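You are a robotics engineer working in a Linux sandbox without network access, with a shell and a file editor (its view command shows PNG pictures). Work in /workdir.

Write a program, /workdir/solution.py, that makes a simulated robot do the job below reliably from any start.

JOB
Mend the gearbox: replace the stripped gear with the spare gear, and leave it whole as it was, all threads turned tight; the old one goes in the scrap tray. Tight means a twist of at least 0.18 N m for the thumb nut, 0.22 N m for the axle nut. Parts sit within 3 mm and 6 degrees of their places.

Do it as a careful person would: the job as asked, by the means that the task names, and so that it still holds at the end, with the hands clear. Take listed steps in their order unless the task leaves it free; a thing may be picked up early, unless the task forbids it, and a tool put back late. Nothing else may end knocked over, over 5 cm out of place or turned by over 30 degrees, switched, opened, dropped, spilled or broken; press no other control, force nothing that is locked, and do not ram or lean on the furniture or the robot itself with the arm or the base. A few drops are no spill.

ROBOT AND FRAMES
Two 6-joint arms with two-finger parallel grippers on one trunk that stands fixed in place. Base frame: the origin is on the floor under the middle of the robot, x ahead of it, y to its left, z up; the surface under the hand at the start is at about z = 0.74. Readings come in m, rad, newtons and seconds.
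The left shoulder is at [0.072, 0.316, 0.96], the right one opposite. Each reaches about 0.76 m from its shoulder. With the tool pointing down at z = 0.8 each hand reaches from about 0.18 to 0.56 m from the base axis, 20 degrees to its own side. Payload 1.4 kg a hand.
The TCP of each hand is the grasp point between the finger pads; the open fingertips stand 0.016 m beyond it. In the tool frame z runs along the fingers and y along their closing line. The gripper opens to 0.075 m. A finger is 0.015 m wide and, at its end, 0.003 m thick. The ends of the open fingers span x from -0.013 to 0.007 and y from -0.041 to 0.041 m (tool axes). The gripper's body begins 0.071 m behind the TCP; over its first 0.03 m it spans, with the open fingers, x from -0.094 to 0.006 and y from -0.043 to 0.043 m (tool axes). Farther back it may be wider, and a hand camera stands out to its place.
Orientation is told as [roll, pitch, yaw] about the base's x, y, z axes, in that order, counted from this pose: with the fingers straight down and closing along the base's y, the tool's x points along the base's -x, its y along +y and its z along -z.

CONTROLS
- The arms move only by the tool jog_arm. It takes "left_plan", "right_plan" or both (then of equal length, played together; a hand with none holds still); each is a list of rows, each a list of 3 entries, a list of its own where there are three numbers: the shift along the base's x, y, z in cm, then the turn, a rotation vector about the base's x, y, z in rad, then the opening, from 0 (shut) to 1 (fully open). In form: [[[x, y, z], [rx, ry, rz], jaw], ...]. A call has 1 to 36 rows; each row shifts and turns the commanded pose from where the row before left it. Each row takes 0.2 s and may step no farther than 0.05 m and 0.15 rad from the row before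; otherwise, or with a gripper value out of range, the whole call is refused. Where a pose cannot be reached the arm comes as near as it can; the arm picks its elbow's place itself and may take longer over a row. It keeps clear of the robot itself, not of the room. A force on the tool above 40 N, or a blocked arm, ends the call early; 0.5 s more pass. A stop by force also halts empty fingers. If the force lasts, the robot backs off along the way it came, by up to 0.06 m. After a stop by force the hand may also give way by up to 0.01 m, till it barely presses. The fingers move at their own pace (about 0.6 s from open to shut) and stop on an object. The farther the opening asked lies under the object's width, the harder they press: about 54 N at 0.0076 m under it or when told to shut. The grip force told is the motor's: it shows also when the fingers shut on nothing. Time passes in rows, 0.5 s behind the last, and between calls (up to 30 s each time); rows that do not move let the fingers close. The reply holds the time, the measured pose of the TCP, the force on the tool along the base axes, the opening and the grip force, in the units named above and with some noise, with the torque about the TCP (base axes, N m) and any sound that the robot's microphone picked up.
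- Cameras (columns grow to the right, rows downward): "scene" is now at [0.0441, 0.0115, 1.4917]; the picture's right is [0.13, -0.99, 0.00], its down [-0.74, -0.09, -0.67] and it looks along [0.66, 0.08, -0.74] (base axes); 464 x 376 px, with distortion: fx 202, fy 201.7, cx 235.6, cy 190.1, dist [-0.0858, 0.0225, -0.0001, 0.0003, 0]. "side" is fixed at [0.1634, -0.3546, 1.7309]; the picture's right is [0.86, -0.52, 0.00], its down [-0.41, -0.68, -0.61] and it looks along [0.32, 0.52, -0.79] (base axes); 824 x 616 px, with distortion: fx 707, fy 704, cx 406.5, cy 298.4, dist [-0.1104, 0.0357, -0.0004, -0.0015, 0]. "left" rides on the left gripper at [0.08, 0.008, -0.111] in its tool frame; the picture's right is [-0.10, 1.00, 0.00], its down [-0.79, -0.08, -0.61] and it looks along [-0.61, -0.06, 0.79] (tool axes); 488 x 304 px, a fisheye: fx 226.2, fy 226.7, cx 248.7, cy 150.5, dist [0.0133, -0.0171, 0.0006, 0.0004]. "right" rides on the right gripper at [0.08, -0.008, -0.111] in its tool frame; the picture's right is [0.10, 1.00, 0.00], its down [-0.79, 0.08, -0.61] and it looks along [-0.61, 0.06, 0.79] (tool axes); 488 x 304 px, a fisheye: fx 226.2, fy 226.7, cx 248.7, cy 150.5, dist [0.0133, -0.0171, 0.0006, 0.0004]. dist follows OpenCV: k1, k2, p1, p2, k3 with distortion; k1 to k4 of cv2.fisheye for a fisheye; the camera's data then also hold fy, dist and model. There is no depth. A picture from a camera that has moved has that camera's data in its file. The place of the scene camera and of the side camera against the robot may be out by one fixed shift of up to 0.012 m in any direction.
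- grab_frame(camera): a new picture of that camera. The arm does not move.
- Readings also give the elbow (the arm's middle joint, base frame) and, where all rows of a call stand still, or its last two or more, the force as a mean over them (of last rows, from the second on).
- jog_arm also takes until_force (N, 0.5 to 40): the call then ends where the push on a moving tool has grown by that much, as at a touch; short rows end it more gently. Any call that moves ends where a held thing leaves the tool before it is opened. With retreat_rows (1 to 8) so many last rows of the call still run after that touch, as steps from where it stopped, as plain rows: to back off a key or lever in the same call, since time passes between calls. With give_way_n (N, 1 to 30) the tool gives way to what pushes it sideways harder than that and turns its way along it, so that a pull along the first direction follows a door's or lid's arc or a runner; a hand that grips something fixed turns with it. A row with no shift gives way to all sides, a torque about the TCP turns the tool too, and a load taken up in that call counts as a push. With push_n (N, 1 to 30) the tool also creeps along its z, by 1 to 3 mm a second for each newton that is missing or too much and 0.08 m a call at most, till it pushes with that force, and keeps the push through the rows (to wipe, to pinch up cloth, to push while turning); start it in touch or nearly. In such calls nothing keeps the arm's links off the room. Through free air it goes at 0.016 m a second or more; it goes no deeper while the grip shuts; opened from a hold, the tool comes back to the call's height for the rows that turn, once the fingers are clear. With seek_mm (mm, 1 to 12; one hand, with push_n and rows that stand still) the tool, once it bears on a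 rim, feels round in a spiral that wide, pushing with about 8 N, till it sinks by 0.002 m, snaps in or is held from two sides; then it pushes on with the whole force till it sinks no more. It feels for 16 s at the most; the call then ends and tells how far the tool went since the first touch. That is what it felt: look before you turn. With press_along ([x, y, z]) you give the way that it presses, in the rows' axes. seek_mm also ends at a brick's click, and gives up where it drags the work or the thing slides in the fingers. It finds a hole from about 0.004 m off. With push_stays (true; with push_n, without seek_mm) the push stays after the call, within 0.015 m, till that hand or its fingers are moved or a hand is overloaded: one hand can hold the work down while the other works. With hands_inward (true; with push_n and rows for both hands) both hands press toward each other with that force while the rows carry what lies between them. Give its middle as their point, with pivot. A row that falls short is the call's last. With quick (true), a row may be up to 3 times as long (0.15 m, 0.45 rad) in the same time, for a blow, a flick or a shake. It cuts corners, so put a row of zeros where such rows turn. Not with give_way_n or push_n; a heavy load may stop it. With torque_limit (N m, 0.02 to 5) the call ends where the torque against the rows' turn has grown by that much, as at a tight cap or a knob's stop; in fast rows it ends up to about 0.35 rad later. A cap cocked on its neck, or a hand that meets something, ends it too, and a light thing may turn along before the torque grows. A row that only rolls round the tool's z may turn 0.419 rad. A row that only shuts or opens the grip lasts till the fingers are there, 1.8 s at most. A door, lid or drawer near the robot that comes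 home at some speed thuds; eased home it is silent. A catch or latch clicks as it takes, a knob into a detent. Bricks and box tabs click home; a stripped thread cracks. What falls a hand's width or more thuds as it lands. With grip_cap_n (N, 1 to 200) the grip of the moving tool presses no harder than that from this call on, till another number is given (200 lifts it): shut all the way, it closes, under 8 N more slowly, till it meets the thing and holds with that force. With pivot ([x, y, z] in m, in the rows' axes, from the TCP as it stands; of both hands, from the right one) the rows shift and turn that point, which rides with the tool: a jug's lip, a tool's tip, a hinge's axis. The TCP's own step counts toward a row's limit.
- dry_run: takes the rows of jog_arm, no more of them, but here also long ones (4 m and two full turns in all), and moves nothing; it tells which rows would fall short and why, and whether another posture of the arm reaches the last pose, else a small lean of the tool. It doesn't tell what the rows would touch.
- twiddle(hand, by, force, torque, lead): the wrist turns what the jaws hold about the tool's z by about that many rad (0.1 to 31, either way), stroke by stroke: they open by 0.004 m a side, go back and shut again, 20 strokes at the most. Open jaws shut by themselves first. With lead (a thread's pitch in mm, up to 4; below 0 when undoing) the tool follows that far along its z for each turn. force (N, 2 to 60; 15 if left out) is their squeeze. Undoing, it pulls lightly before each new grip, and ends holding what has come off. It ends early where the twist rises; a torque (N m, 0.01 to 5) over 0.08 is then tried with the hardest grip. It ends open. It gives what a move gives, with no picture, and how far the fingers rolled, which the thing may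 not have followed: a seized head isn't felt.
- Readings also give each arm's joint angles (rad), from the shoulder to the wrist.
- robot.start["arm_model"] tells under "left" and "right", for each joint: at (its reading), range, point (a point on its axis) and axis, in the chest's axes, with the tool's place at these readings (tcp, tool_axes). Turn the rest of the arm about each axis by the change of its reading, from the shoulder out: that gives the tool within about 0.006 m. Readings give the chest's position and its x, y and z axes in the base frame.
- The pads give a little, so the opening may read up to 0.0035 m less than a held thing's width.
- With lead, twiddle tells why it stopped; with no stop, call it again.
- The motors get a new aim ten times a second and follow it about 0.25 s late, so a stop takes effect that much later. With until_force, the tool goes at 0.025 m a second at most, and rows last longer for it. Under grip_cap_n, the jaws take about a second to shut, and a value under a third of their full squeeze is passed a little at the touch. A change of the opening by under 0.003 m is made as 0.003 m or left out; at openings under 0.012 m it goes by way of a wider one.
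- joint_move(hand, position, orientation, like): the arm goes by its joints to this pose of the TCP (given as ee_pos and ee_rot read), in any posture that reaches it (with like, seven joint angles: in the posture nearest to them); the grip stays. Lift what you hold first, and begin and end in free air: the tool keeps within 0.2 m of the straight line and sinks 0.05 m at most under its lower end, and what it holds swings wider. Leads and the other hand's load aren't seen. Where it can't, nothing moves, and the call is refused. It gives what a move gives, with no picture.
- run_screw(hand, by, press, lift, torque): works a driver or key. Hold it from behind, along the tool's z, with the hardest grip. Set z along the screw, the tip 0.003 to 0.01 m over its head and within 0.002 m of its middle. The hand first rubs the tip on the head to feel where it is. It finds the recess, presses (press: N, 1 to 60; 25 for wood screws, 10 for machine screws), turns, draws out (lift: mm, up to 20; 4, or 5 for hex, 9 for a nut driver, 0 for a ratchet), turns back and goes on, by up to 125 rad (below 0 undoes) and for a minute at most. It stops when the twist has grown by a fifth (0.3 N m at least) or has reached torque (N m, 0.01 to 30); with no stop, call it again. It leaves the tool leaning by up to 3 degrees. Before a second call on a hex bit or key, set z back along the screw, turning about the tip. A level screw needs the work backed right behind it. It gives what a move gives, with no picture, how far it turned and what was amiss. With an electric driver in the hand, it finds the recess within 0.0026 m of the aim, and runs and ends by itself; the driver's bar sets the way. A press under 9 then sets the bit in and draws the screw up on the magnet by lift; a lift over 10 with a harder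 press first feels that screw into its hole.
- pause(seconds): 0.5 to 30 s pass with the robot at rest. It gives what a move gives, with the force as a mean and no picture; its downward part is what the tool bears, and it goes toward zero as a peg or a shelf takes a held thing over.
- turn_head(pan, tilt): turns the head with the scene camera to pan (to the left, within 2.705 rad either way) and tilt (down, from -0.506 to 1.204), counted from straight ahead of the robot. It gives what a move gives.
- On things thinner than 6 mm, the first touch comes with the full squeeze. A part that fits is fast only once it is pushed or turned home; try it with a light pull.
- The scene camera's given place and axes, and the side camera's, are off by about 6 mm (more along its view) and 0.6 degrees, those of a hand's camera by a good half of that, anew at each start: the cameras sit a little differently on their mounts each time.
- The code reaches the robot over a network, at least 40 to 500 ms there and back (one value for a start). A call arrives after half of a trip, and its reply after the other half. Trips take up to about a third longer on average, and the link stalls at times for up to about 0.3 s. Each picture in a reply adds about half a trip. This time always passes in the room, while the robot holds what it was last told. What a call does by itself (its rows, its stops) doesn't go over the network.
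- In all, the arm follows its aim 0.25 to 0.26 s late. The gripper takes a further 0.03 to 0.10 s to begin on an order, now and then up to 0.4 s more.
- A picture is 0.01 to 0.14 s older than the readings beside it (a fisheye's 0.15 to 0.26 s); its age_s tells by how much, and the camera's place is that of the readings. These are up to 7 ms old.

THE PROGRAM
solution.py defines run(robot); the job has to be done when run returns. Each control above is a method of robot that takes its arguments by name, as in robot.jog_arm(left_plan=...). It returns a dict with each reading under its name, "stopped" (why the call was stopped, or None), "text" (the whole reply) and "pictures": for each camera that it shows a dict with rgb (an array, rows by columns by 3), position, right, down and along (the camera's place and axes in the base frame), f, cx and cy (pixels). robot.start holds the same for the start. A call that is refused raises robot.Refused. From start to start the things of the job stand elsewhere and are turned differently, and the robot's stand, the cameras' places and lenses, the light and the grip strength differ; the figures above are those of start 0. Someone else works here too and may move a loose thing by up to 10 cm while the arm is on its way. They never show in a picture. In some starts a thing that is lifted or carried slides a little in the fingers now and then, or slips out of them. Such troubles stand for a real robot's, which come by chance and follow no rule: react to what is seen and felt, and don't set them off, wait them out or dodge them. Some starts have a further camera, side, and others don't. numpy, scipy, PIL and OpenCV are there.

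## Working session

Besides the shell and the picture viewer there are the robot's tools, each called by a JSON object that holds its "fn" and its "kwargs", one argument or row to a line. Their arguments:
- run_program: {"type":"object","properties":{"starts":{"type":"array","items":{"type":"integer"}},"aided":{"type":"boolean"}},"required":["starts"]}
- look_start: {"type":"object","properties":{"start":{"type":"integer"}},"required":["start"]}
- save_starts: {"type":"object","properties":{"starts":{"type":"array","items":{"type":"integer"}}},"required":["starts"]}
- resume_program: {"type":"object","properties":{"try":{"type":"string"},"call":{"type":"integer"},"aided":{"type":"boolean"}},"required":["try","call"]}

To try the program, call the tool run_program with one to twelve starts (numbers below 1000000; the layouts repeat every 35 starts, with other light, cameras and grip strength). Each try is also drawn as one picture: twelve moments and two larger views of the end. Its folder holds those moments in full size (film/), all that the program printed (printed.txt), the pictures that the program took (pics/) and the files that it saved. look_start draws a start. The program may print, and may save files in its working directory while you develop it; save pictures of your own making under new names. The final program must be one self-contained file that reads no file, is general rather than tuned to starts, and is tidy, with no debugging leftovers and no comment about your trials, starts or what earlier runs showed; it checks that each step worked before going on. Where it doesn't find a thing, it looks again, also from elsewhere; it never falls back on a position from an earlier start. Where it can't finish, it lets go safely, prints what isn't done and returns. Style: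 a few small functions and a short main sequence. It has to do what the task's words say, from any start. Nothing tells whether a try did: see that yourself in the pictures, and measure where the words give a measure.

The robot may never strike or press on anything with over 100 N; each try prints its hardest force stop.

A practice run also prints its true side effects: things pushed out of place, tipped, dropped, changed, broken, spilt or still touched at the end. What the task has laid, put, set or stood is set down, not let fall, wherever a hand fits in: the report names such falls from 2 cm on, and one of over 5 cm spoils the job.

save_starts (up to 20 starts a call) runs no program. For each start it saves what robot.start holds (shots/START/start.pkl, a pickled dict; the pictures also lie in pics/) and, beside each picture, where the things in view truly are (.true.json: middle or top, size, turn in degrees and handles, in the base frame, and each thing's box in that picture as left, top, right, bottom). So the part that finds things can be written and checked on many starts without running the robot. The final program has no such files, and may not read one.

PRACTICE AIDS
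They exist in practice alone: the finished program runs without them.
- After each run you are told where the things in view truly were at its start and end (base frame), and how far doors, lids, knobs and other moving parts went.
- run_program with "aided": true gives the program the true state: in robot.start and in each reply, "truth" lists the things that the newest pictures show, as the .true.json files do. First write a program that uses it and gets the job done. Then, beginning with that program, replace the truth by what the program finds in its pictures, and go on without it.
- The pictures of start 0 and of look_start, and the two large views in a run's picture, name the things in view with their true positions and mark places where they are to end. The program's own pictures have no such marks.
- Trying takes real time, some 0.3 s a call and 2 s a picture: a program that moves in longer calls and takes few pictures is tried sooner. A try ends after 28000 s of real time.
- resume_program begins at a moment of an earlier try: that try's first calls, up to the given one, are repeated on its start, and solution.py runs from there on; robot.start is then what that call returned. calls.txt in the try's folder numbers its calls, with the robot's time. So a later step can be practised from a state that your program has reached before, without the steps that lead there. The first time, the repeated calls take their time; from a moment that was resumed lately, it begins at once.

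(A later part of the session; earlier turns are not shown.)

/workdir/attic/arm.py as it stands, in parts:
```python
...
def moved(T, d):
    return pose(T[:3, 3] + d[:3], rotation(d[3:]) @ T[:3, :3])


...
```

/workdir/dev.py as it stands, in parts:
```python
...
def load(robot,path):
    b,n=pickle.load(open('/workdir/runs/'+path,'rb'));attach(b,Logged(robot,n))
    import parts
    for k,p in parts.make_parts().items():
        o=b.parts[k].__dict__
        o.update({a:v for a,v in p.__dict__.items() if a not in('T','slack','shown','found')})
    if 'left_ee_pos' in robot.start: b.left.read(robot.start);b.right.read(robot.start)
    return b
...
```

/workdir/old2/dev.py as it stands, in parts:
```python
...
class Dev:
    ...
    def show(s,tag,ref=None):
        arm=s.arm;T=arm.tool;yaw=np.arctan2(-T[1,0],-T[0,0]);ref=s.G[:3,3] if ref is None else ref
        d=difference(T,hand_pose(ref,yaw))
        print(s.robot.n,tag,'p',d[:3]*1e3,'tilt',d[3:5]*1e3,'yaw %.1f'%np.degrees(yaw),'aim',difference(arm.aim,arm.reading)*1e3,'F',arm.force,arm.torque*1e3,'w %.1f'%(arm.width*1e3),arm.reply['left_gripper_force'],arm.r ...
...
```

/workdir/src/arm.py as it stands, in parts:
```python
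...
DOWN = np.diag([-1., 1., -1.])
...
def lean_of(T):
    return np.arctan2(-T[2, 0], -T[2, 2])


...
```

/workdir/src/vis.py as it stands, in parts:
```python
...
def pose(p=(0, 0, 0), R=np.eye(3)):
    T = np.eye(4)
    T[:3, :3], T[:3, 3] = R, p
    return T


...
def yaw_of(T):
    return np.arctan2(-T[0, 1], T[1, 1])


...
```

View /workdir/runs/026_start41/film.png

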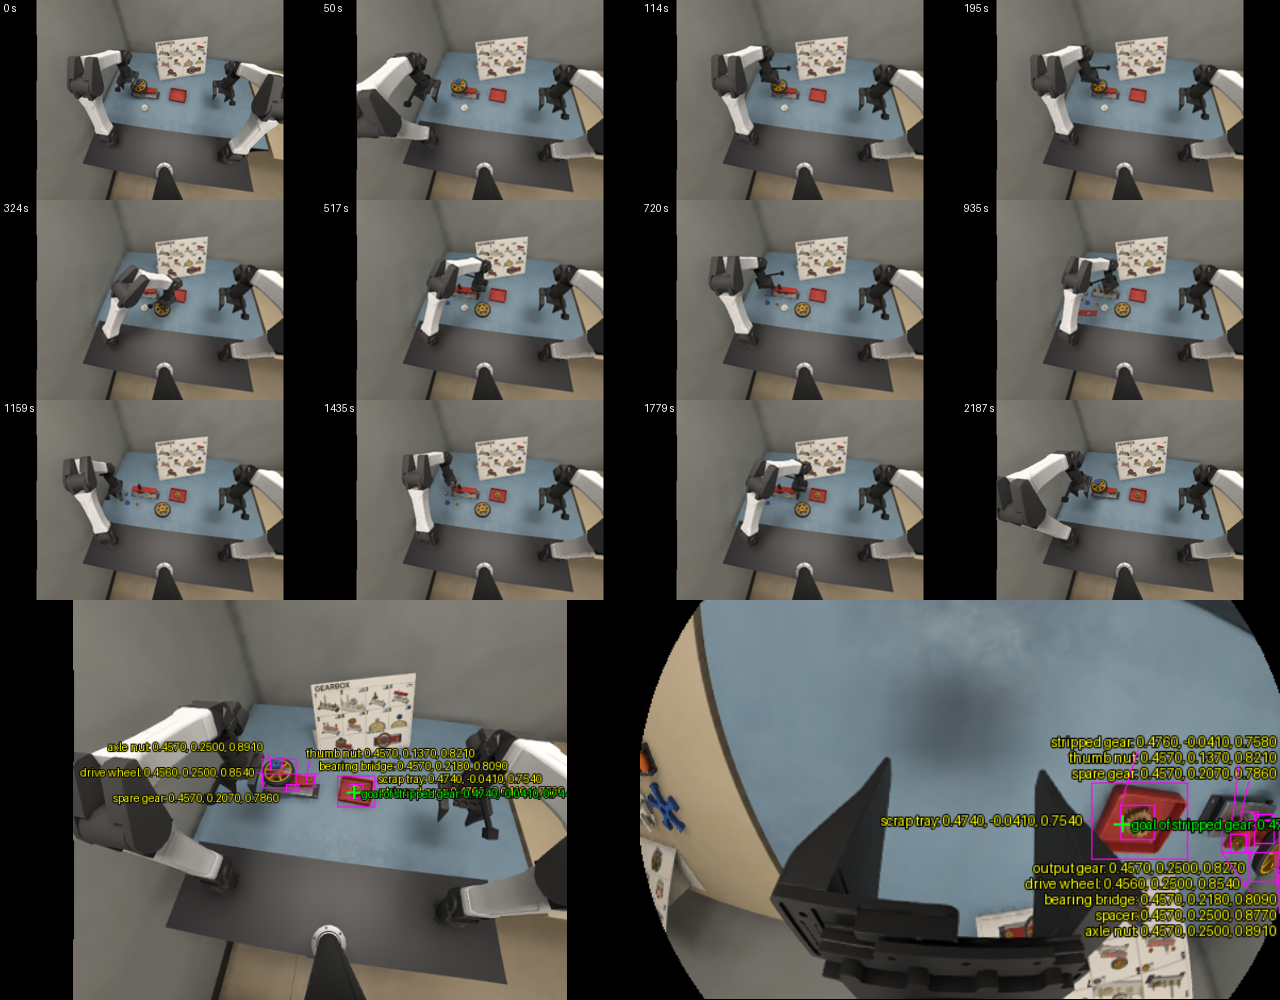

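```bash
cd /workdir; cat > seg.sh <<'E'
#!/bin/bash
# seg.sh run from to [width]
awk -v a=$2 -v b=$3 '{ if ($1 ~ /^[0-9]+$/) n=$1+0; if (n>=a && n<=b) print }' runs/$1*/printed.txt | sed -e 's/array(//g; s/np.float64//g; s/stops so far: [0-9]*//; s/  */ /g; s/\[ /[/g' | cut -c1-${4:-210}
E
chmod +x seg.sh; ./seg.sh 026_start36 116 146; echo ......; ./seg.sh 026_start36 420 517
```

```text
116 t310 move l tcp [-117.9 -51.7 49. ] yaw -57 miss [-0.2 0.2 1.3] F [0.6 0. -1.9] w 49.9 
checkpoint put_aside spacer 116
 real time 02:19:47 ('spacer', [339.2, 298.9, 740. ]), [([339., 298., 744.]), 122.0, 0)])
>> put_aside wheel
117 t318 move l tcp [1.6 0.3 162. ] yaw 90 miss [1.6 0.3 -0. ] F [0. -0.8 1.7] w 55.9 
119 t319 fit l err [-0.8 -0.6 1.1 8.4 -1.7 -3.5] box 0.78 
120 t322 move l tcp [1.6 0.9 137.8] yaw 90 miss [1.6 0.9 0.8] F [0.1 -0.1 1.4] w 55.9 
121 t323 nudge [-1.6 -0.9] tcp [-0.8 0.2 138.6] yaw 90
122 t325 grip 0 w 37.2 tcp [-1.1 0.1 138.6] yaw 90 
>> lift_off
124 t328 move l tcp [-2.9 -0.6 183.2] yaw 90 miss [-1.8 -0.7 -17.8] F [0. -0.2 -0.4] w 0.0 
Trying again: the wheel left the fingers.
>> free_hands
126 t331 grip 40 w 40.0 tcp [-2.9 -0.5 183.2] yaw 90 
128 t333 grip 75 w 75.0 tcp [-165. -651.8 208.3] yaw 0 
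>> put_aside wheel
129 t338 move l tcp [-38.4 -39.4 202.8] yaw 0 miss [1.6 0.6 2.8] F [3.5 0.5 0.2] w 75.0 
>> height_on_pin wheel
131 t339 fit l err [0.7 0.6 1.6 8.2 -7.1 -1.3] box 0.36 
131 t339 fit l err [0.8 0.7 1.6 8. -6.9 -1.4] box 0.36 
<< height_on_pin 4.737622663120167e-05 
132 t346 move l tcp [0.3 1.1 162.8] yaw 90 miss [0.6 1.3 0.8] F [4.3 0.5 -0.6] w 56.1 
134 t347 fit l err [-0.6 0.1 0.9 2.9 -0.5 -2.9] box 0.67 
135 t350 move l tcp [1.4 -0.3 137.5] yaw 90 miss [1.7 -0.1 0.5] F [0.2 0.4 1.7] w 56.1 
136 t351 nudge [-1.7 0.1] tcp [-1.6 0.2 137.7] yaw 90
137 t353 grip 0 w 37.2 tcp [-1.5 -0.1 137.7] yaw 90 
>> lift_off
138 t356 move l off [-5.6 -1.4 55.4 -4.9 23.2 2.3] miss [-3.1 -0.9 -7. ] F [0.8 0.7 -3.8] w 37.2 
139 t358 move l off [-8.3 -2. 60.1 -9. 33.9 2.5] miss [-2.2 -0.5 -3.3] F [-2.9 -0.9 -2.7] w 37.2 
>> park
140 t364 move l at [440.1 521.7 757.4] miss [0.2 1.6 -4.6] F [-3.4 -3.1 -1.4] w 37.2 
142 t365 fit l err [-0.5 -2.1 0.5 5.1 -2. -2.9] box 0.69 wheel 482/0.80 hand [0.7 -0.2 41.9] [-6.1 2.7] at [440.9 519.1 756.9] [([442., 519., 774.]), -178.0, 0)]
 hold wheel 482/0.80 [0.7 -0.2 41.9] [-6.2 2.7] at [440.9 519.1 756.9] -87 [([442., 519., 774.]), -178.0, 0)]
>> set_down
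143 t369 move l at [440.7 519.9 739.6] miss [0.8 -0.1 3.6] F [0.2 -1.1 5.3] w 37.2 
145 t371 grip 56 w 56.1 at [440.7 519.7 740.6] 
146 t373 move l tcp [-18. 168.2 67.5] yaw 2 miss [-2.2 -1.9 -3. ] F [0.8 -0.6 -2.5] w 56.1 
checkpoint put_aside wheel 146
 real time 02:20:30 ('wheel', [440.7, 519.9, 740. ]), [([442., 520., 758.]), -178.0, 0)])
>> put_aside near thumb nut
>> stroke_span near thumb nut
<< stroke_span ((-1.7427645841721608), (1.7478939198164982)) 
......
420 t1096 fit l err [1.8 -1.7 -0.3 7.9 -4.7 -3.5] box 0.7 
<< height_on_pin -0.0012114402631885346 
checkpoint put_on spare gear 420
 real time 02:30:22 ('spare gear', [457.2, 306.7, 772. ]), [([457., 307., 786.]), -126.0, 0)])
>> put_on output gear
421 t1103 move l tcp [-38.4 -39.5 201.8] yaw 0 miss [1.6 0.5 1.8] F [3.2 -0.2 0.2] w 75.0 
423 t1104 fit l err [0.8 -0.9 1.1 8.3 -2.9 -3.7] box 0.74 
>> fetch output gear
424 t1109 move l tcp [-155.9 177.7 97.7] yaw -14 miss [3.8 8. 18.7] F [0. -2.5 11.8] w 45.1 
>> sight output gear
426 t1110 fit l err [0.6 -1.4 1.6 3.2 -0.9 -2.9] box None 
426 t1110 fit l err [0.8 -1.2 2.6 4.6 -3.6 -2.6] box None output gear 162/0.15 ([296.4, 516.9]), -115) [([300., 535., 788.]), 167.0, 20)]
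426 t1110 fit l err [0.5 -2.3 1.4 2.4 -4.8 -3.9] box None output gear 168/0.17 ([294.7, 517.7]), -99) [([300., 535., 788.]), 167.0, 20)]
426 t1110 fit l err [0.7 -1.9 -1.1 -4.6 -3.7 -5.9] box None output gear 173/0.16 ([301.5, 521.9]), 4) [([300., 535., 788.]), 167.0, 20)]
426 t1110 fit l err [0.3 -1.8 -2.1 -6.1 -0.9 -4.4] box None output gear 175/0.18 ([300.7, 521.9]), 4) [([300., 535., 788.]), 167.0, 20)]
426 t1110 fit l err [-0. -1.6 1.4 3.6 0.4 -1. ] box None output gear 163/0.07 ([283.3, 646.7]), 0) [([300., 535., 788.]), 167.0, 20)]
426 t1110 fit l err [0.3 -1.5 1.7 4. -0.2 -1.8] box None output gear 162/0.07 ([283.9, 647.2]), 0) [([300., 535., 788.]), 167.0, 20)]
426 t1110 fit l err [0.3 -0.8 1.5 3.2 1.9 -0.4] box None output gear 121/0.06 ([413. , 647.1]), -1) [([300., 535., 788.]), 167.0, 20)]
426 t1110 fit l err [0. -1. 1.2 2.9 2.3 -0.2] box None output gear 121/0.07 ([414.9, 646.7]), -1) [([300., 535., 788.]), 167.0, 20)]
<< sight False 
428 t1118 move l tcp [-142.6 178.1 76.5] yaw 90 miss [0.5 -0.4 -1.4] F [0.4 0.1 1. ] w 45.1 
>> sight output gear
430 t1119 fit l err [0.6 -1.4 1.6 3.2 -0.9 -2.9] box None 
430 t1119 fit l err [1.2 -2.2 -0. 6.3 -8.2 -13.1] box None output gear 196/0.56 ([311.3, 524.2]), 2) [([309., 524., 779.]), 168.0, 0)]
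430 t1119 fit l err [0.2 -2.2 -0.3 5.5 -5.3 -6.4] box None output gear 197/0.59 ([310.6, 523.2]), 18) [([309., 524., 779.]), 168.0, 0)]
<< sight True 
431 t1126 move l tcp [-144.3 173.1 77.5] yaw -12 miss [2.2 -0.5 -1.5] F [-1.2 -0.4 0.6] w 45.1 
>> sight output gear
433 t1127 fit l err [-0.1 -2.8 -0.2 -2. -3.5 -2.9] box None 
433 t1127 fit l err [-0.2 -3.1 0.3 1.3 0.4 -2.4] box None output gear 189/0.63 ([309.6, 521.6]), 18) [([309., 524., 779.]), 168.0, 0)]
433 t1127 fit l err [-0.6 -3.3 0.2 1.5 0.3 -1.3] box None output gear 189/0.63 ([309.4, 521.3]), 18) [([309., 524., 779.]), 168.0, 0)]
<< sight True 
434 t1131 move l tcp [-146. 172.5 42.9] yaw -12 miss [1.7 0.8 -1.1] F [0.3 -0.3 2.1] w 45.1 
435 t1132 nudge [-1.7 -0.8] tcp [-146.8 172.2 43.5] yaw -12
436 t1134 grip 0 w 24.6 tcp [-147. 171.9 43.5] yaw -12 
437 t1136 move l at [307.9 519.4 761.8] miss [-1.3 -1.9 -3.2] F [0.4 0.1 -3.6] w 24.6 
>> lower_onto
438 t1142 move l off [1.6 -1.1 116.9 1.7 4.3 2083.6] miss [1.7 -1. -3.5] F [4.8 2.1 -0.4] w 24.6 
440 t1143 fit l err [-1.7 1.3 1.1 10.8 -7.5 0.5] box 0.73 output gear 123/0.61 hand [2.8 0. 42. ] [-5.1 -9.3] off [-0.3 2.5 117.9 6.9 -5.3 2085.9] [([458., 352., 944.]), -90.0, 0)]
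 hold output gear 122/0.62 [3. 0.1 41.6] [-3.4 -10.4] at [456.7 351.9 906.2] 120 [([458., 352., 944.]), -90.0, 0)]
441 t1146 move l off [1. 2.1 108.1 0.2 -8.4 2087.2] miss [0.9 1.9 -0.3] F [4.5 0.7 0.8] w 24.6 
442 t1146 fit l err [-3.4 2.2 0.6 9.7 -11.7 1.6] box 0.73 output gear 121/0.61 hand [3. 0.1 42. ] [-18.7 -12.6] off [-0.6 2.7 107.2 -11.5 6.9 2089.2] [([458., 352., 933.]), -90.0, 0)]
443 t1148 nudge [0.6 -2.7] off [-1. 2.8 106.5 -8.9 8.7 2089.3]
444 t1149 nudge [1. -2.8] off [-0.8 1.4 107. -14.9 15. 2089.2]
445 t1152 move l off [0.1 0.3 90.7 6.3 6.5 2088.5] miss [0.4 0.4 -2.3] F [-0.6 0.5 0.2] w 24.6 
446 t1154 move l off [0.4 1. 85.6 -7.8 -4.2 2089. ] miss [0.1 1. 8.9] F [3.8 1. 4.4] w 24.6 
447 t1156 move l off [-2.3 -0.9 86.9 11.4 15.7 2088.4] miss [-1.7 -0.6 -4.7] F [-3.8 -0.2 -2.2] w 24.6 
448 t1158 move l off [0.4 1.8 87.4 5.9 -2.9 2088. ] miss [0.6 1.7 -1.1] F [3.5 1.1 -1.2] w 24.6 
449 t1158 fit l err [-4.1 0.5 1.1 4.2 -18.2 -1.7] box 0.71 output gear 120/0.68 hand [2.9 0. 41.8] [-3.9 -7.9] off [0.3 0. 88.1 -0.4 -20.8 2083. ] [([460., 350., 913.]), -90.0, 0)]
450 t1161 move l off [-0.3 1.1 84.9 -9.2 -1.7 2093.5] miss [-0.6 1.2 10.7] F [0.6 -0.4 8. ] w 24.6 
451 t1162 move l off [-4. -1.5 85.7 12.6 15.7 2088.3] miss [-3.3 -1.3 -5.2] F [-4.5 -0.5 -1.8] w 24.6 
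452 t1164 move l off [-1.4 1.3 85.9 6.2 2.4 2112.9] miss [-1.2 1.3 -2. ] F [4.3 1.3 -0.8] w 24.6 
453 t1164 fit l err [-3.6 0.4 0.6 3.1 -15.9 -2.4] box 0.7 output gear 121/0.67 hand [2.9 0. 41.8] [-4. -8.4] off [-1. 1.2 85.4 8.2 5.7 2112.9] [([459., 351., 911.]), -89.0, 1)]
454 t1166 nudge [1. -1.2] off [-1.2 0.6 84.7 6.2 11.6 2112.3]
455 t1167 nudge [1.2 -0.6] off [-1.2 0.8 84.6 5.5 12.2 2112.7]
456 t1170 move l off [-1.7 -0.9 72.8 7.3 5.7 2109.3] miss [-1.4 -0.8 2.2] F [-0.1 0.2 -0.1] w 24.6 
457 t1172 move l off [-2.6 -1.2 59.1 14.3 14.6 2112.8] miss [-1.9 -1. 0.3] F [0.3 0. 3.8] w 24.6 
458 t1175 move l off [-3. -0.5 49.8 8.8 11.7 2116. ] miss [-2.5 -0.3 4.7] F [-0.6 -0.5 3.5] w 24.6 
459 t1177 move l off [-3.9 -0.5 50.7 12.1 6.6 2113.1] miss [-3.4 -0.5 -5.1] F [1.3 0.3 -4.6] w 24.6 
460 t1178 move l off [-3.9 -1.6 49.5 10.5 19. 2068.3] miss [-3.2 -1.2 -3.3] F [-4.9 -2.3 -1.4] w 24.6 
461 t1178 fit l err [-1.9 0.4 1.9 9.3 -26.1 0.5] box 0.7 output gear 120/0.66 hand [2.9 -0.1 41.7] [-4. -6.6] off [-1.6 -1.1 50.9 3.5 4.6 2070.2] [([457., 350., 876.]), -91.0, 1)]
462 t1180 nudge [1.6 1.1] off [-0.4 0.2 50.8 3.3 -4.7 2069.6]
463 t1183 move l off [-0.7 -0.2 42.9 -2.8 -0.6 2057.4] miss [-0.8 -0.2 6.1] F [-1.1 0. 4.1] w 24.6 
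464 t1184 move l off [-2.1 -0.8 44.2 3.6 3.1 2058.3] miss [-2. -0.8 -4.7] F [-3.3 -1.2 -5.9] w 24.6 
465 t1186 move l off [-0.9 1.3 45. 0.1 -1.7 2071.5] miss [-0.4 0.4 -0.9] F [0.9 -0.1 -3.9] w 24.6 
466 t1186 fit l err [-2.9 -1.9 1. 10.3 -22.8 -7. ] box 0.71 output gear 118/0.64 hand [2.8 -0.2 42.3] [-25.6 -1.1] off [-1.6 -1. 43.4 -14.4 19.1 2063.8] [([457., 350., 869.]), -92.0, 1)]
467 t1188 nudge [1.2 1.8] off [-1.3 -0.5 42.4 -12.6 16. 2063.2]
468 t1189 nudge [0.9 1.3] off [-1.3 -0.6 42.3 -11.9 15.2 2062.4]
469 t1192 move l off [-1.7 -2.6 31.3 -4.9 14.7 2075.8] miss [-1.1 -2.8 3. ] F [-1.8 0.3 2.4] w 24.6 
470 t1194 move l off [-1.8 -1.6 25.5 -3.1 13.1 2079.5] miss [-1.2 -1.9 8.2] F [-3.1 0.8 5.5] w 24.6 
471 t1196 move l off [-2.8 -1.4 27.7 -1.3 14.5 2081. ] miss [-2.1 -1.8 -3.8] F [-2.6 -1.3 -8.3] w 24.6 
472 t1198 move l off [-1.7 -2.5 26.9 -1.8 11.4 2077.9] miss [-2. -1.4 -1.6] F [-5.3 0.7 -1.7] w 24.6 
473 t1198 fit l err [-1. -0.8 1.9 14.2 -8.7 -0.6] box 0.71 output gear 122/0.63 hand [2.6 -0.4 42.2] [-11.9 -2.2] off [-0.5 -1.1 28. 23.8 4.4 2085.1] [([457., 350., 853.]), -90.0, 1)]
474 t1200 nudge [0.9 0.3] off [-0.2 -1. 27.9 19.8 6.9 2085.5]
475 t1201 nudge [0.6 0.2] off [-0.2 -0.7 28. 19.7 6.8 2086.9]
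476 t1204 move l off [-0.4 0.5 12. 11.4 4.4 2090.3] miss [-0.4 1.2 -2. ] F [0.3 -0.3 0.1] w 24.6 
477 t1206 move l off [-0.2 -1.1 1.2 10.3 6. 2087.6] miss [-0.2 -0.4 3.2] F [0.9 1.4 7.2] w 24.6 
479 t1208 grip 45 w 44.7 off [-0.4 -1. 1.7 12.6 5.3 2086.4] 
480 t1211 move l tcp [-1.3 0.6 119.4] yaw 90 miss [-0.9 -0.5 -0.5] F [-0.3 0.3 -2.4] w 44.7 
>> height_on_pin output gear
481 t1211 fit l err [-0.6 -0.5 0.6 14.7 -6.8 0.6] box 0.51 
<< height_on_pin 0.0009878564963876624 
checkpoint put_on output gear 481
 real time 02:31:53 ('output gear', [457.1, 349.6, 788. ]), [([457., 350., 827.]), -90.0, 0)])
>> put_on bridge
>> fetch bridge
483 t1218 move l tcp [-86. -17.1 70.4] yaw 5 miss [51.7 151.7 18.4] F [-0.3 1.3 -0.7] w 62.5 
Trying again: the left arm was stopped: stopped in row 24 (left hand): the arm was blocked (hand on something outside); the commanded pose is now the measured one.
>> free_hands
485 t1220 grip 75 w 75.0 tcp [-86.1 -16.8 70.5] yaw 6 
486 t1222 move l tcp [-87.7 -16.7 102.4] yaw 5 miss [-1.6 0.1 1.9] F [-0.6 0.6 -1.7] w 75.0 
488 t1224 grip 63 w 63.4 tcp [-154.8 -650.3 213.2] yaw -0 
>> put_on bridge
>> fetch bridge
489 t1229 move l tcp [-140.7 -169.4 50.1] yaw -53 miss [-2.9 -0.6 -1.9] F [-1.1 1.9 1.1] w 62.0 
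>> sight bridge
491 t1230 fit l err [3.3 1.7 1.2 2.7 -5.2 -8.1] box 0.74 
491 t1230 fit l err [3.3 2. 0.9 2.4 -6.7 -9.9] box 0.74 bridge 239/0.74 ([323.5, 180.5]), 36) [([323., 181., 745.]), -54.0, 0)]
491 t1230 fit l err [3.4 2. 0.9 2.3 -6.6 -9.7] box 0.74 bridge 239/0.74 ([323.6, 180.5]), 36) [([323., 181., 745.]), -54.0, 0)]
<< sight True 
492 t1234 move l tcp [-135. -170.1 16.4] yaw -54 miss [-1.6 -1.1 -0.6] F [-0.3 -0.9 4.4] w 61.8 
493 t1236 nudge [1.6 1.1] tcp [-134.1 -169.6 16.8] yaw -54
494 t1237 grip 0 w 41.8 tcp [-133.6 -168.9 16.8] yaw -54 
495 t1239 move l at [321.7 181.7 764. ] miss [-1.8 1.2 -1. ] F [0.1 0.6 -4.4] w 41.8 
>> lower_onto
496 t1243 move l off [-4.6 -0.3 97.6 -0.4 25.5 6.9] miss [-4.2 -0.3 -6.8] F [-4.3 -0.1 -2.3] w 41.8 
498 t1244 fit l err [2.4 2.6 -0.1 4.9 -2.1 -2.2] box 0.76 bridge 149/0.80 hand [-0. -0.2 16.6] [-4.4 13.1] off [-5.3 0.1 96.7 8.4 45.6 14.5] [([451., 313., 907.]), -89.0, 1)]
 hold bridge 149/0.81 [-0.1 -0.3 16.7] [-4.1 27.1] at [451.7 317. 900.7] 1 [([451., 313., 907.]), -89.0, 1)]
499 t1247 move l off [-0.1 -0.9 88.9 -4.7 7.7 3.5] miss [-0. -0.8 -3.5] F [4.5 -0.2 -1.4] w 41.8 
500 t1247 fit l err [1.3 2.7 -0.2 5.6 6.2 -5.5] box None bridge 148/0.83 hand [-0.1 -0.4 16.7] [-3. 33.1] off [-1.5 -0.9 88.8 -5.2 22. -0. ] [([455., 312., 899.]), -90.0, 1)]
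501 t1248 nudge [1.5 0.9] off [-0.5 -0.2 88.1 -2.3 18.9 2.1]
502 t1251 move l off [-0.5 -0.8 72.9 -3.5 3.3 0.4] miss [-0.5 -0.8 -1.2] F [3.5 -0.5 -1.1] w 41.8 
503 t1254 move l off [-1.1 0.8 55.3 2.8 10.7 2.1] miss [-0.9 0.7 -3.6] F [-0.9 -0.1 -0.7] w 41.8 
504 t1256 move l off [-1.5 0.4 37.5 1.4 12.3 0.9] miss [-1.3 0.3 -3.8] F [0.6 0. 0.1] w 41.8 
505 t1259 move l off [-1.9 0.9 27.4 5.3 18.8 0.8] miss [-1.6 0.8 3.9] F [-0.1 -0.3 5.5] w 41.8 
506 t1261 move l off [-0.2 0.3 24.3 5.4 6.7 0. ] miss [-0.1 0.2 10.9] F [0.1 1.2 11.6] w 41.8 
507 t1263 move l off [-1.8 0.7 26.5 2.8 12.4 2. ] miss [-1.6 0.6 -3.8] F [1.3 0.5 -2.9] w 41.8 
508 t1264 move l off [-0.7 0.4 26.5 5.3 4.7 0. ] miss [-0.6 0.3 -0.8] F [4.4 0.7 -1.5] w 41.8 
509 t1264 fit l err [-0.3 1.7 -2.1 8.9 -10. -18.9] box 0.45 bridge 127/0.80 hand [0.2 -0.3 16.3] [-88.1 45. ] off [-1.9 -0.2 24.9 94.4 0.2 -10.2] [([456., 314., 837.]), -90.0, 6)]
510 t1266 nudge [1.9 0.2] off [-1.8 0.2 24.3 94.6 0.4 -8.7]
511 t1268 nudge [1.8 -0.2] off [-1.7 -0.2 24.3 94.5 0.2 -10.2]
512 t1270 move l off [-1.8 3.3 10.4 26.5 11.4 0.9] miss [-1.6 2.8 0. ] F [-0.5 -1.4 3.4] w 41.8 
513 t1273 move l off [-1.3 2.5 -1.5 0.3 11.3 -5. ] miss [-1.1 2.5 2.1] F [0.3 0.3 3.7] w 41.8 
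515 t1275 grip 62 w 61.6 off [-1.2 2.3 -0.8 2.9 9.9 -6.7] 
516 t1277 move l tcp [-2.8 -29.3 106.6] yaw -90 miss [-1.5 -0.2 -0.9] F [-0.2 0. -1.7] w 61.6 
>> height_on_pin bridge
517 t1277 fit l err [0.9 0.5 1.3 -1.9 -6. -0.6] box 0.38 
517 t1277 fit l err [0.9 0.6 1.4 -2.6 -5.8 0.1] box 0.38 
<< height_on_pin 0.0006942152458991879 
checkpoint put_on bridge 517
 real time 02:32:44 ('bridge', [457.1, 317. , 804. ]), [([457., 317., 809.]), -90.0, 0)])
>> put_on far thumb nut
>> fetch far thumb nut
```

```bash
cd /workdir; cat > rows.py <<'E'
"""rows.py run n -> commanded path of call n relative to the gearbox"""
import sys,pickle,glob;sys.path.insert(0,'/workdir/src')
from arm import *
np.set_printoptions(precision=1,suppress=True,linewidth=200)
log,views=pickle.load(open(glob.glob(f'runs/{sys.argv[1]}*/log.pkl')[0],'rb'))
log={e[0]:e for e in map(pickle.loads,log)};G=views[-1]['poses']['frame'][:3,3]
n=int(sys.argv[2]);side='left' if 'left_plan' in log[n][2] else 'right'
prev=[log[k][3] for k in sorted(log) if k<n and side+'_ee_pos' in log[k][3]][-1]
def T_of(r): return pose(r[side+'_ee_pos'],Rot.from_euler('xyz',r[side+'_ee_rot']).as_matrix()@DOWN)
T=T_of(prev);show=lambda T:print((T[:3,3]-G)*1e3,'yaw %.0f lean %.0f'%(np.degrees(yaw_of(T)),np.degrees(lean_of(T))))
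show(T);print('--')
for s,t,o in log[n][2][side+'_plan']: T=moved(T,np.r_[np.array(s)/100,t]);show(T)
print('--');show(T_of(log[n][3]));print(log[n][3]['text'],log[n][3]['time_s']-prev['time_s'])
E
python3 rows.py 026_start36 482; python3 rows.py 026_start36 424 | head -40
```

```text
[ -0.5   1.5 117.5] yaw 90 lean -0
--
[-10.2   0.1 112.9] yaw 90 lean -2
[ -1.1  -5.5 124.5] yaw 89 lean -1
[ -2.7  -7.  132.3] yaw 87 lean -1
[ -5.3  -9.6 142.7] yaw 85 lean -1
[-16.3 -15.  141.4] yaw 82 lean -2
[-11.3 -17.8 140.9] yaw 78 lean -1
[-15.7 -23.2 140.7] yaw 74 lean -1
[-20.5 -29.1 137. ] yaw 69 lean -0
[-31.2 -36.4 100.3] yaw 63 lean -2
[-37.1 -42.6  78.9] yaw 58 lean -2
[-35.7 -49.   93.3] yaw 52 lean 0
[-41.8 -56.7  88.8] yaw 45 lean 0
[-48.3 -64.6  86.6] yaw 39 lean 1
[-54.9 -72.8  86.3] yaw 32 lean 1
[-61.6 -81.2  86. ] yaw 25 lean 1
[-68.5 -89.6  85.8] yaw 18 lean 1
[-82.9 -96.5  59.1] yaw 11 lean -2
[ -88.8 -102.3   32.5] yaw 6 lean -2
[ -85.1 -111.8   41.5] yaw -0 lean 2
[ -91.6 -119.9   41.2] yaw -7 lean 2
[ -97.9 -127.7   41. ] yaw -14 lean 2
[-104.  -135.2   40.9] yaw -20 lean 2
[-109.8 -142.4   40.7] yaw -26 lean 2
[-115.2 -149.    40.6] yaw -31 lean 2
[-120.2 -155.1   40.5] yaw -36 lean 2
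[-122.6 -155.7   40.7] yaw -41 lean 2
[-126.4 -160.6   40.7] yaw -45 lean 2
[-129.7 -164.8   40.7] yaw -48 lean 1
[-132.3 -168.1   40.6] yaw -51 lean 1
[-134.2 -170.6   40.6] yaw -53 lean 1
[-135.4 -172.2   40.6] yaw -54 lean 1
[-135.9 -172.7   40.6] yaw -54 lean 1
[-135.9 -172.7   40.6] yaw -54 lean 1
[-135.9 -172.7   40.6] yaw -54 lean 1
--
[-85.5 -16.7  69.7] yaw 4 lean 4
time_s: 1216.8
left_ee_pos: [0.3716, 0.3329, 0.8097]
left_ee_rot: [0.323, -0.064, 0.051]
left_wrist_force: [-2.2, 1.6, -0.5]
left_torque: [-0.02, 0.01, 0.01]
left_width: 0.0629
left_gripper_force: 2.6
left_joint angles: [0.051, 0.485, 0.0, 1.962, 0.665, 1.899, 0.108]
left_elbow: [0.2031, 0.292, 1.1942]
right_ee_pos: [0.2985, -0.2992, 0.9519]
right_ee_rot: [0.0, 0.012, -0.022]
right_wrist_force: [-0.1, 0.6, 0.0]
right_torque: [-0.03, -0.03, -0.02]
right_width: 0.0484
right_gripper_force: 0.0
right_joint angles: [0.002, 0.058, 0.0, 1.88, 1.216, 1.571, 0.023]
right_elbow: [0.095, -0.3002, 1.2239]
left joints allow a turn about the tool's z of: [2.269, -1.92]
chest position: [0.0001, -0.0002, 0.96]
chest axes: [[1.0, -0.0005, 0.0001], [0.0005, 1.0, -0.0001], [-0.0001, 0.0001, 1.0]]
head pan, tilt: [0.274, 0.955]
stops so far: 1
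stopped in row 24 (left hand): the arm was blocked (hand on something outside); the commanded pose is now the measured one 6.2000000000000455
[-40.4 -39.  201.8] yaw 0 lean 9
--
[-48.6 -37.3 210.9] yaw -1 lean 9
[-43.1 -30.3 210.4] yaw -1 lean 11
[-45.6 -29.1 176.9] yaw -1 lean 7
[-47.3 -27.3 161. ] yaw -1 lean 7
[-49.3 -25.2 141.8] yaw -1 lean 7
[-51.6 -22.8 120. ] yaw -1 lean 7
[-57. -15.  98.] yaw -2 lean 7
[-71.2   5.4 116. ] yaw -3 lean 7
[-84.4  28.  115.8] yaw -5 lean 6
[-97.8  50.8 115.6] yaw -6 lean 6
[-113.    78.5  116. ] yaw -8 lean 4
[-123.4  101.4  102.9] yaw -9 lean 1
[-135.7  122.   102.9] yaw -10 lean 0
[-147.   140.9  103. ] yaw -12 lean -0
[-157.3  156.    95. ] yaw -13 lean -1
[-160.3  160.    79.8] yaw -13 lean -1
[-162.6  163.    68.2] yaw -13 lean -1
[-165.   170.    73.4] yaw -14 lean -2
[-166.3  172.4   73.4] yaw -14 lean -2
[-166.3  172.4   73.4] yaw -14 lean -2
[-166.3  172.4   73.4] yaw -14 lean -2
--
[-157.2  177.8   96.6] yaw -14 lean -0
time_s: 1109.2
left_ee_pos: [0.2999, 0.5274, 0.8366]
left_ee_rot: [0.03, 0.0, -0.237]
left_wrist_force: [0.0, -2.5, 11.8]
left_mean force: [-0.21, -3.99, 12.13]
left_torque: [0.15, -0.03, 0.01]
left_width: 0.0451
left_gripper_force: 0.0
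left_joint angles: [-0.646, 0.433, 0.0, 1.887, 0.798, 1.59, -0.883]
left_elbow: [0.164, 0.3792, 1.2]
right_ee_pos: [0.2987, -0.2986, 0.9516]
right_ee_rot: [-0.002, 0.012, -0.021]
right_wrist_force: [-0.1, -0.4, -0.6]
right_mean force: [0.02, 0.34, -0.18]
right_torque: [-0.01, 0.0, -0.02]
```

```bash
cd /workdir; ./seg.sh 026_start36 664 700; echo ...; ./seg.sh 026_start36 700 1195 | grep -E "stroke|Trying|height_on|lower|off \[" | awk 'NR%3==0 || /Trying|height|lower/' | cut -c1-190 | head -70
```

```text
664 t1655 move l tcp [-23.1 -189.8 54.3] yaw -21 miss [-6.4 0.7 -0.7] F [-3.8 1.1 0.9] w 41.4 
>> sight near thumb nut
666 t1656 fit l err [0.5 0.8 1. 7.1 -13.2 -11. ] box 0.73 
666 t1656 fit l err [0.5 0.8 1. 6.9 -13.6 -11.3] box 0.73 near thumb nut 57/0.80 ([439.8, 160.5]), 79) [([457., 398., 821.]), -36.0, 0), ([440., 162., 747.]), -177.0, 0)]
666 t1656 fit l err [0.5 0.8 1. 6.9 -13.6 -11.4] box 0.73 near thumb nut 57/0.80 ([439.8, 160.5]), 79) [([457., 398., 821.]), -36.0, 0), ([440., 162., 747.]), -177.0, 0)]
<< sight True 
667 t1659 move l tcp [-16.2 -189.7 20.7] yaw -21 miss [1. -0.7 0.7] F [0.5 0.2 1.4] w 41.4 
668 t1661 grip 0 w 25.3 tcp [-16.5 -189.4 20.2] yaw -21 
669 t1663 move l at [436.1 161.5 762.5] miss [-3.4 1. -2.5] F [-1. -0.1 -2.3] w 25.3 
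>> stroke_span near thumb nut
<< stroke_span ((-1.7427645893958772), (1.7478939145927819)) 
>> lower_onto
670 t1669 move l off [1.2 0.3 25.1 5.7 -3.1 -2793.5] miss [1.1 0.3 -0.9] F [3.7 -0.5 -1. ] w 25.3 
672 t1670 fit l err [-1.4 -0.5 2.1 1. -12.4 -11.1] box 0.78 near thumb nut 32/0.79 hand [2.2 0. 19.6] [3.6 3.2] off [-1.2 -3. 25.9 4.3 0. -2795.1] [([457., 398., 821.]), -36.0, 0), ([457., 234., 846.]), -55.0, 
 hold near thumb nut 33/0.79 [2.5 -0. 19.1] [6.1 10.4] at [456.3 233.3 840.5] -160 [([457., 398., 821.]), -36.0, 0), ([457., 234., 846.]), -55.0, 1)]
673 t1673 move l off [1.1 0.4 13. 2.2 0.9 -2786.1] miss [1. 0.3 -1. ] F [0.3 -0.6 2.2] w 25.3 
674 t1673 fit l err [-1.2 -0.7 2.2 3.3 -15.8 -12.7] box 0.78 near thumb nut 33/0.80 hand [2.6 -0.1 18.8] [11. 12.4] off [1.3 0.1 13.3 10.6 9.5 -2787.6] [([457., 398., 821.]), -36.0, 0), ([459., 238., 832.]), -5
675 t1675 nudge [-1.3 -0.1] off [0.3 -0.6 13.8 6.6 13.1 -2789. ]
676 t1676 nudge [-0.3 0.6] off [0.9 -0.2 13.6 9.6 14.9 -2788.9]
677 t1678 move l off [1.6 0.1 12.5 5.3 -15.1 -2790. ] miss [1.5 0.3 10.3] F [-1.5 -0.9 8.4] w 25.3 
678 t1680 move l off [-2.5 -0.5 16.9 -16.6 0.4 -2793.7] miss [-2.3 -0.4 -1.6] F [-0.5 -0.1 -2. ] w 25.3 
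679 t1682 move l off [1. 0.6 16.1 -0. -3.8 -2790. ] miss [1. 0.7 0.6] F [0.7 1.3 0.5] w 25.3 
680 t1682 fit l err [-1.5 -0.4 2.1 -0.9 -15.1 -10.5] box 0.78 near thumb nut 33/0.82 hand [2.5 -0.1 18.8] [13.5 13.7] off [0.8 1. 15.9 -1. -5.7 -2787.7] [([457., 398., 821.]), -36.0, 0), ([459., 238., 835.]), -
681 t1684 nudge [-0.8 -1. ] off [-1.8 -0. 16. -14.5 -9.5 -2789.6]
682 t1685 nudge [1.8 0. ] off [-0.3 0.5 15.8 -7. -8.5 -2789.7]
683 t1688 move l off [-1.4 -1.7 7.7 -14.6 -1.9 -2795.8] miss [-1.2 -1.7 5.5] F [0.4 1.3 10.3] w 25.5 
684 stroke yaw -99 rise -0.3 h 6.2 nut [2.6 1.8 20. ] F [1.7 -0.1 0.2] Mz 0.02 w 25.3 [(827.0, 110.0)]
687 t1705 fit l err [-1.7 2. 1.2 0.9 -14.1 -6.3] box 0.81 
688 t1707 nudge [-1.8 -1.9] tcp [-2.1 -111.5 99. ] yaw 100
689 t1709 nudge [2.4 -1.5] tcp [0.2 -111.8 99. ] yaw 100
690 stroke yaw 89 rise 0.0 h 5.6 nut [1.5 -1.5 19.3] F [0.5 -0.3 3.8] Mz -0.03 w 25.7 | stopped in row 6 (left hand): the torque grew by the [(827.0, 98.0)]
693 t1714 fit l err [-1.6 1.5 1.2 -2.4 -15. -6.7] box 0.81 
694 t1716 nudge [-0.8 2.5] tcp [0.2 -112.5 100.8] yaw 100
695 stroke yaw -99 rise -0.8 h 5.6 nut [-3.2 2.1 20.4] F [0.3 0.7 0.8] Mz 0.09 w 25.3 [(826.0, -99.0)]
698 t1735 fit l err [-1.6 1.7 0.9 0.8 -13.4 -6.8] box 0.8 
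699 stroke yaw -84 rise -1.6 h 5.1 nut [-3.7 2.4 17.3] F [-0.3 1.4 0.8] Mz -0.08 w 25.7 | stopped in row 33 (left hand): the torque grew by th [(826.0, 75.0)]
...
711 stroke yaw 65 rise -1.1 h 3.5 nut [0.3 -2.2 18.6] F [-0.4 1.6 3.6] Mz -0.04 w 25.7 | stopped in row 10 (left hand): the torque grew by th [(825.0, 24.0)]
732 stroke yaw -93 rise -1.7 h 2.3 nut [-2.3 2.6 18.5] F [0.1 1. 0.7] Mz -0.06 w 25.5 | stopped in row 33 (left hand): the torque grew by th [(823.0, 152.0)]
770 stroke yaw -99 rise -1.2 h 1.7 nut [-1.6 2.1 19.9] F [0.4 -1.3 -0.4] Mz 0.04 w 25.5 [(822.0, -104.0)]
800 stroke yaw 87 rise -0.9 h 0.6 nut [0.7 -1.6 21.3] F [-0.3 1.1 4.7] Mz -0.06 w 25.5 | stopped in row 6 (left hand): the torque grew by the [(822.0, 3.0)]
Trying again: the near thumb nut does not get tight.
>> height_on_pin near thumb nut
<< height_on_pin -0.0004928514330099221 
<< stroke_span ((-1.742764596815724), (1.7478939071729351)) 
847 stroke yaw 100 rise 1.3 h 0.6 nut [1.3 0.9 23.8] F [3.1 0.9 -0.7] Mz -0.08 w 25.7 [(823.0, -157.0)]
860 stroke yaw 100 rise 1.2 h 2.3 nut [-0.9 0.3 19.8] F [2.4 2.5 -0.6] Mz -0.06 w 25.7 [(825.0, 80.0)]
872 stroke yaw 99 rise 1.0 h 4.0 nut [-2.1 0.1 20.5] F [0.4 1. -0.9] Mz -0.08 w 25.5 [(826.0, -44.0)]
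882 t2227 move l off [-2.2 -0. 14.9 -22.4 -4.8 -2791.3] miss [0.2 1.9 -1.1] F [0.4 0.9 1.3] w 25.7 
>> lower_onto
886 t2232 move l off [0.7 1.8 12.5 -0.4 8. -2789.3] miss [0.7 1.7 -1.5] F [0.7 -0.8 0.3] w 25.7 
889 t2237 move l off [-0.8 -0.8 13.7 -3.4 -0.5 -2791.7] miss [-0.8 -0.8 -0.6] F [1.2 0.3 -1.5] w 26.0 
892 t2241 move l off [-0.8 0.3 8.3 -0.4 -2.5 -2789.5] miss [-0.8 0.3 6.1] F [-2.2 -0.3 6.7] w 26.0 
895 t2244 fit l err [-1.4 0.4 1.2 0.8 -13.7 -6.3] box 0.81 near thumb nut 33/0.81 hand [-0.7 -0.2 17.7] [60.3 24.7] off [-0.7 -0.1 9.7 -0.6 8.2 -2721.9] [([457., 398., 821.]), -36.0, 0), ([4
898 t2249 move l off [-0.5 0.7 7. -7.3 -3.2 -2714.5] miss [-0.4 0.7 4.8] F [0.5 0.8 6.9] w 26.0 
907 stroke yaw 84 rise -1.1 h 5.6 nut [0.4 -1.5 20.4] F [0.1 0.3 3.7] Mz -0.05 w 25.7 | stopped in row 6 (left hand): the torque grew by the [(827.0, 136.0)]
919 stroke yaw 70 rise -0.9 h 5.0 nut [-0.4 -1.8 19.6] F [-1. 0.5 0.3] Mz -0.05 w 25.3 | stopped in row 8 (left hand): the torque grew by the [(826.0, -112.0)]
931 stroke yaw -90 rise -1.7 h 3.8 nut [-3.4 2.4 17.3] F [0.1 0.6 0.8] Mz -0.08 w 25.7 | stopped in row 33 (left hand): the torque grew by th [(825.0, 39.0)]
959 stroke yaw 60 rise -1.0 h 2.2 nut [0.2 -2.2 19.5] F [0.6 2.5 3.1] Mz -0.02 w 25.3 | stopped in row 10 (left hand): the torque grew by th [(823.0, -59.0)]
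989 stroke yaw -99 rise -0.9 h 1.4 nut [-2.4 2.1 19.9] F [0.8 0.1 -1.2] Mz 0.06 w 25.3 [(822.0, -160.0)]
Trying again: the near thumb nut does not get tight.
>> height_on_pin near thumb nut
<< height_on_pin -0.000197461475370031 
>> stroke_span near thumb nut
1039 stroke yaw 99 rise 1.6 h 0.4 nut [0.7 0.1 19.3] F [-0.5 1. 0.1] Mz -0.07 w 25.3 [(823.0, -172.0)]
1052 stroke yaw 99 rise 0.8 h 2.0 nut [-0.5 0.1 20.6] F [1. -0.1 -0.4] Mz -0.07 w 25.5 [(825.0, 64.0)]
1064 stroke yaw 99 rise 1.0 h 3.7 nut [0.4 -0. 21.2] F [0.1 1.2 -0.6] Mz -0.06 w 25.5 [(826.0, -58.0)]
1078 stroke yaw 100 rise 17.0 h 5.4 nut [0.1 -4.2 35.9] F [0.7 1. -2.3] Mz -0.03 w 25.7 [(844.0, 180.0)]
<< stroke_span ((-1.7427646105781351), (1.747893893410524)) 
>> lower_onto
1082 t2770 fit l err [-0.8 -0.3 1.6 2.7 -14.2 -8.8] box 0.79 near thumb nut 30/0.77 hand [0.7 -0. 17.5] [16.6 -0.2] off [-7.4 0. 18.1 -50.6 12.5 -2798.3] [([457., 398., 821.]), -36.0, 0), ([
1085 t2774 nudge [-0.3 -0.8] off [-0.5 0.3 12.2 0.8 7.7 -2798. ]
1088 stroke yaw -99 rise -0.4 h 6.2 nut [1.7 2. 16.5] F [0.2 -0.7 -0.1] Mz 0.10 w 25.7 [(827.0, -17.0)]
1103 stroke yaw -85 rise -1.8 h 5.1 nut [-3.2 2.4 17.6] F [-0.9 1.7 1.2] Mz -0.05 w 25.5 | stopped in row 32 (left hand): the torque grew by th [(826.0, -49.0)]
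1115 stroke yaw -96 rise -2.0 h 4.0 nut [-3.1 2.8 19.7] F [-0.2 0. 1. ] Mz -0.07 w 25.3 | stopped in row 34 (left hand): the torque grew by th [(825.0, -96.0)]
1136 stroke yaw 85 rise -0.8 h 2.4 nut [3.5 -1.2 18.4] F [0. 0.2 3.9] Mz -0.06 w 25.7 | stopped in row 6 (left hand): the torque grew by the [(824.0, -144.0)]
1167 stroke yaw -95 rise -1.4 h 1.7 nut [-3.9 2.7 18.6] F [0.3 0.6 1.3] Mz -0.07 w 26.0 | stopped in row 33 (left hand): the torque grew by th [(822.0, 130.0)]
>> height_on_pin near thumb nut
<< height_on_pin 0.0023361413032587652 
```

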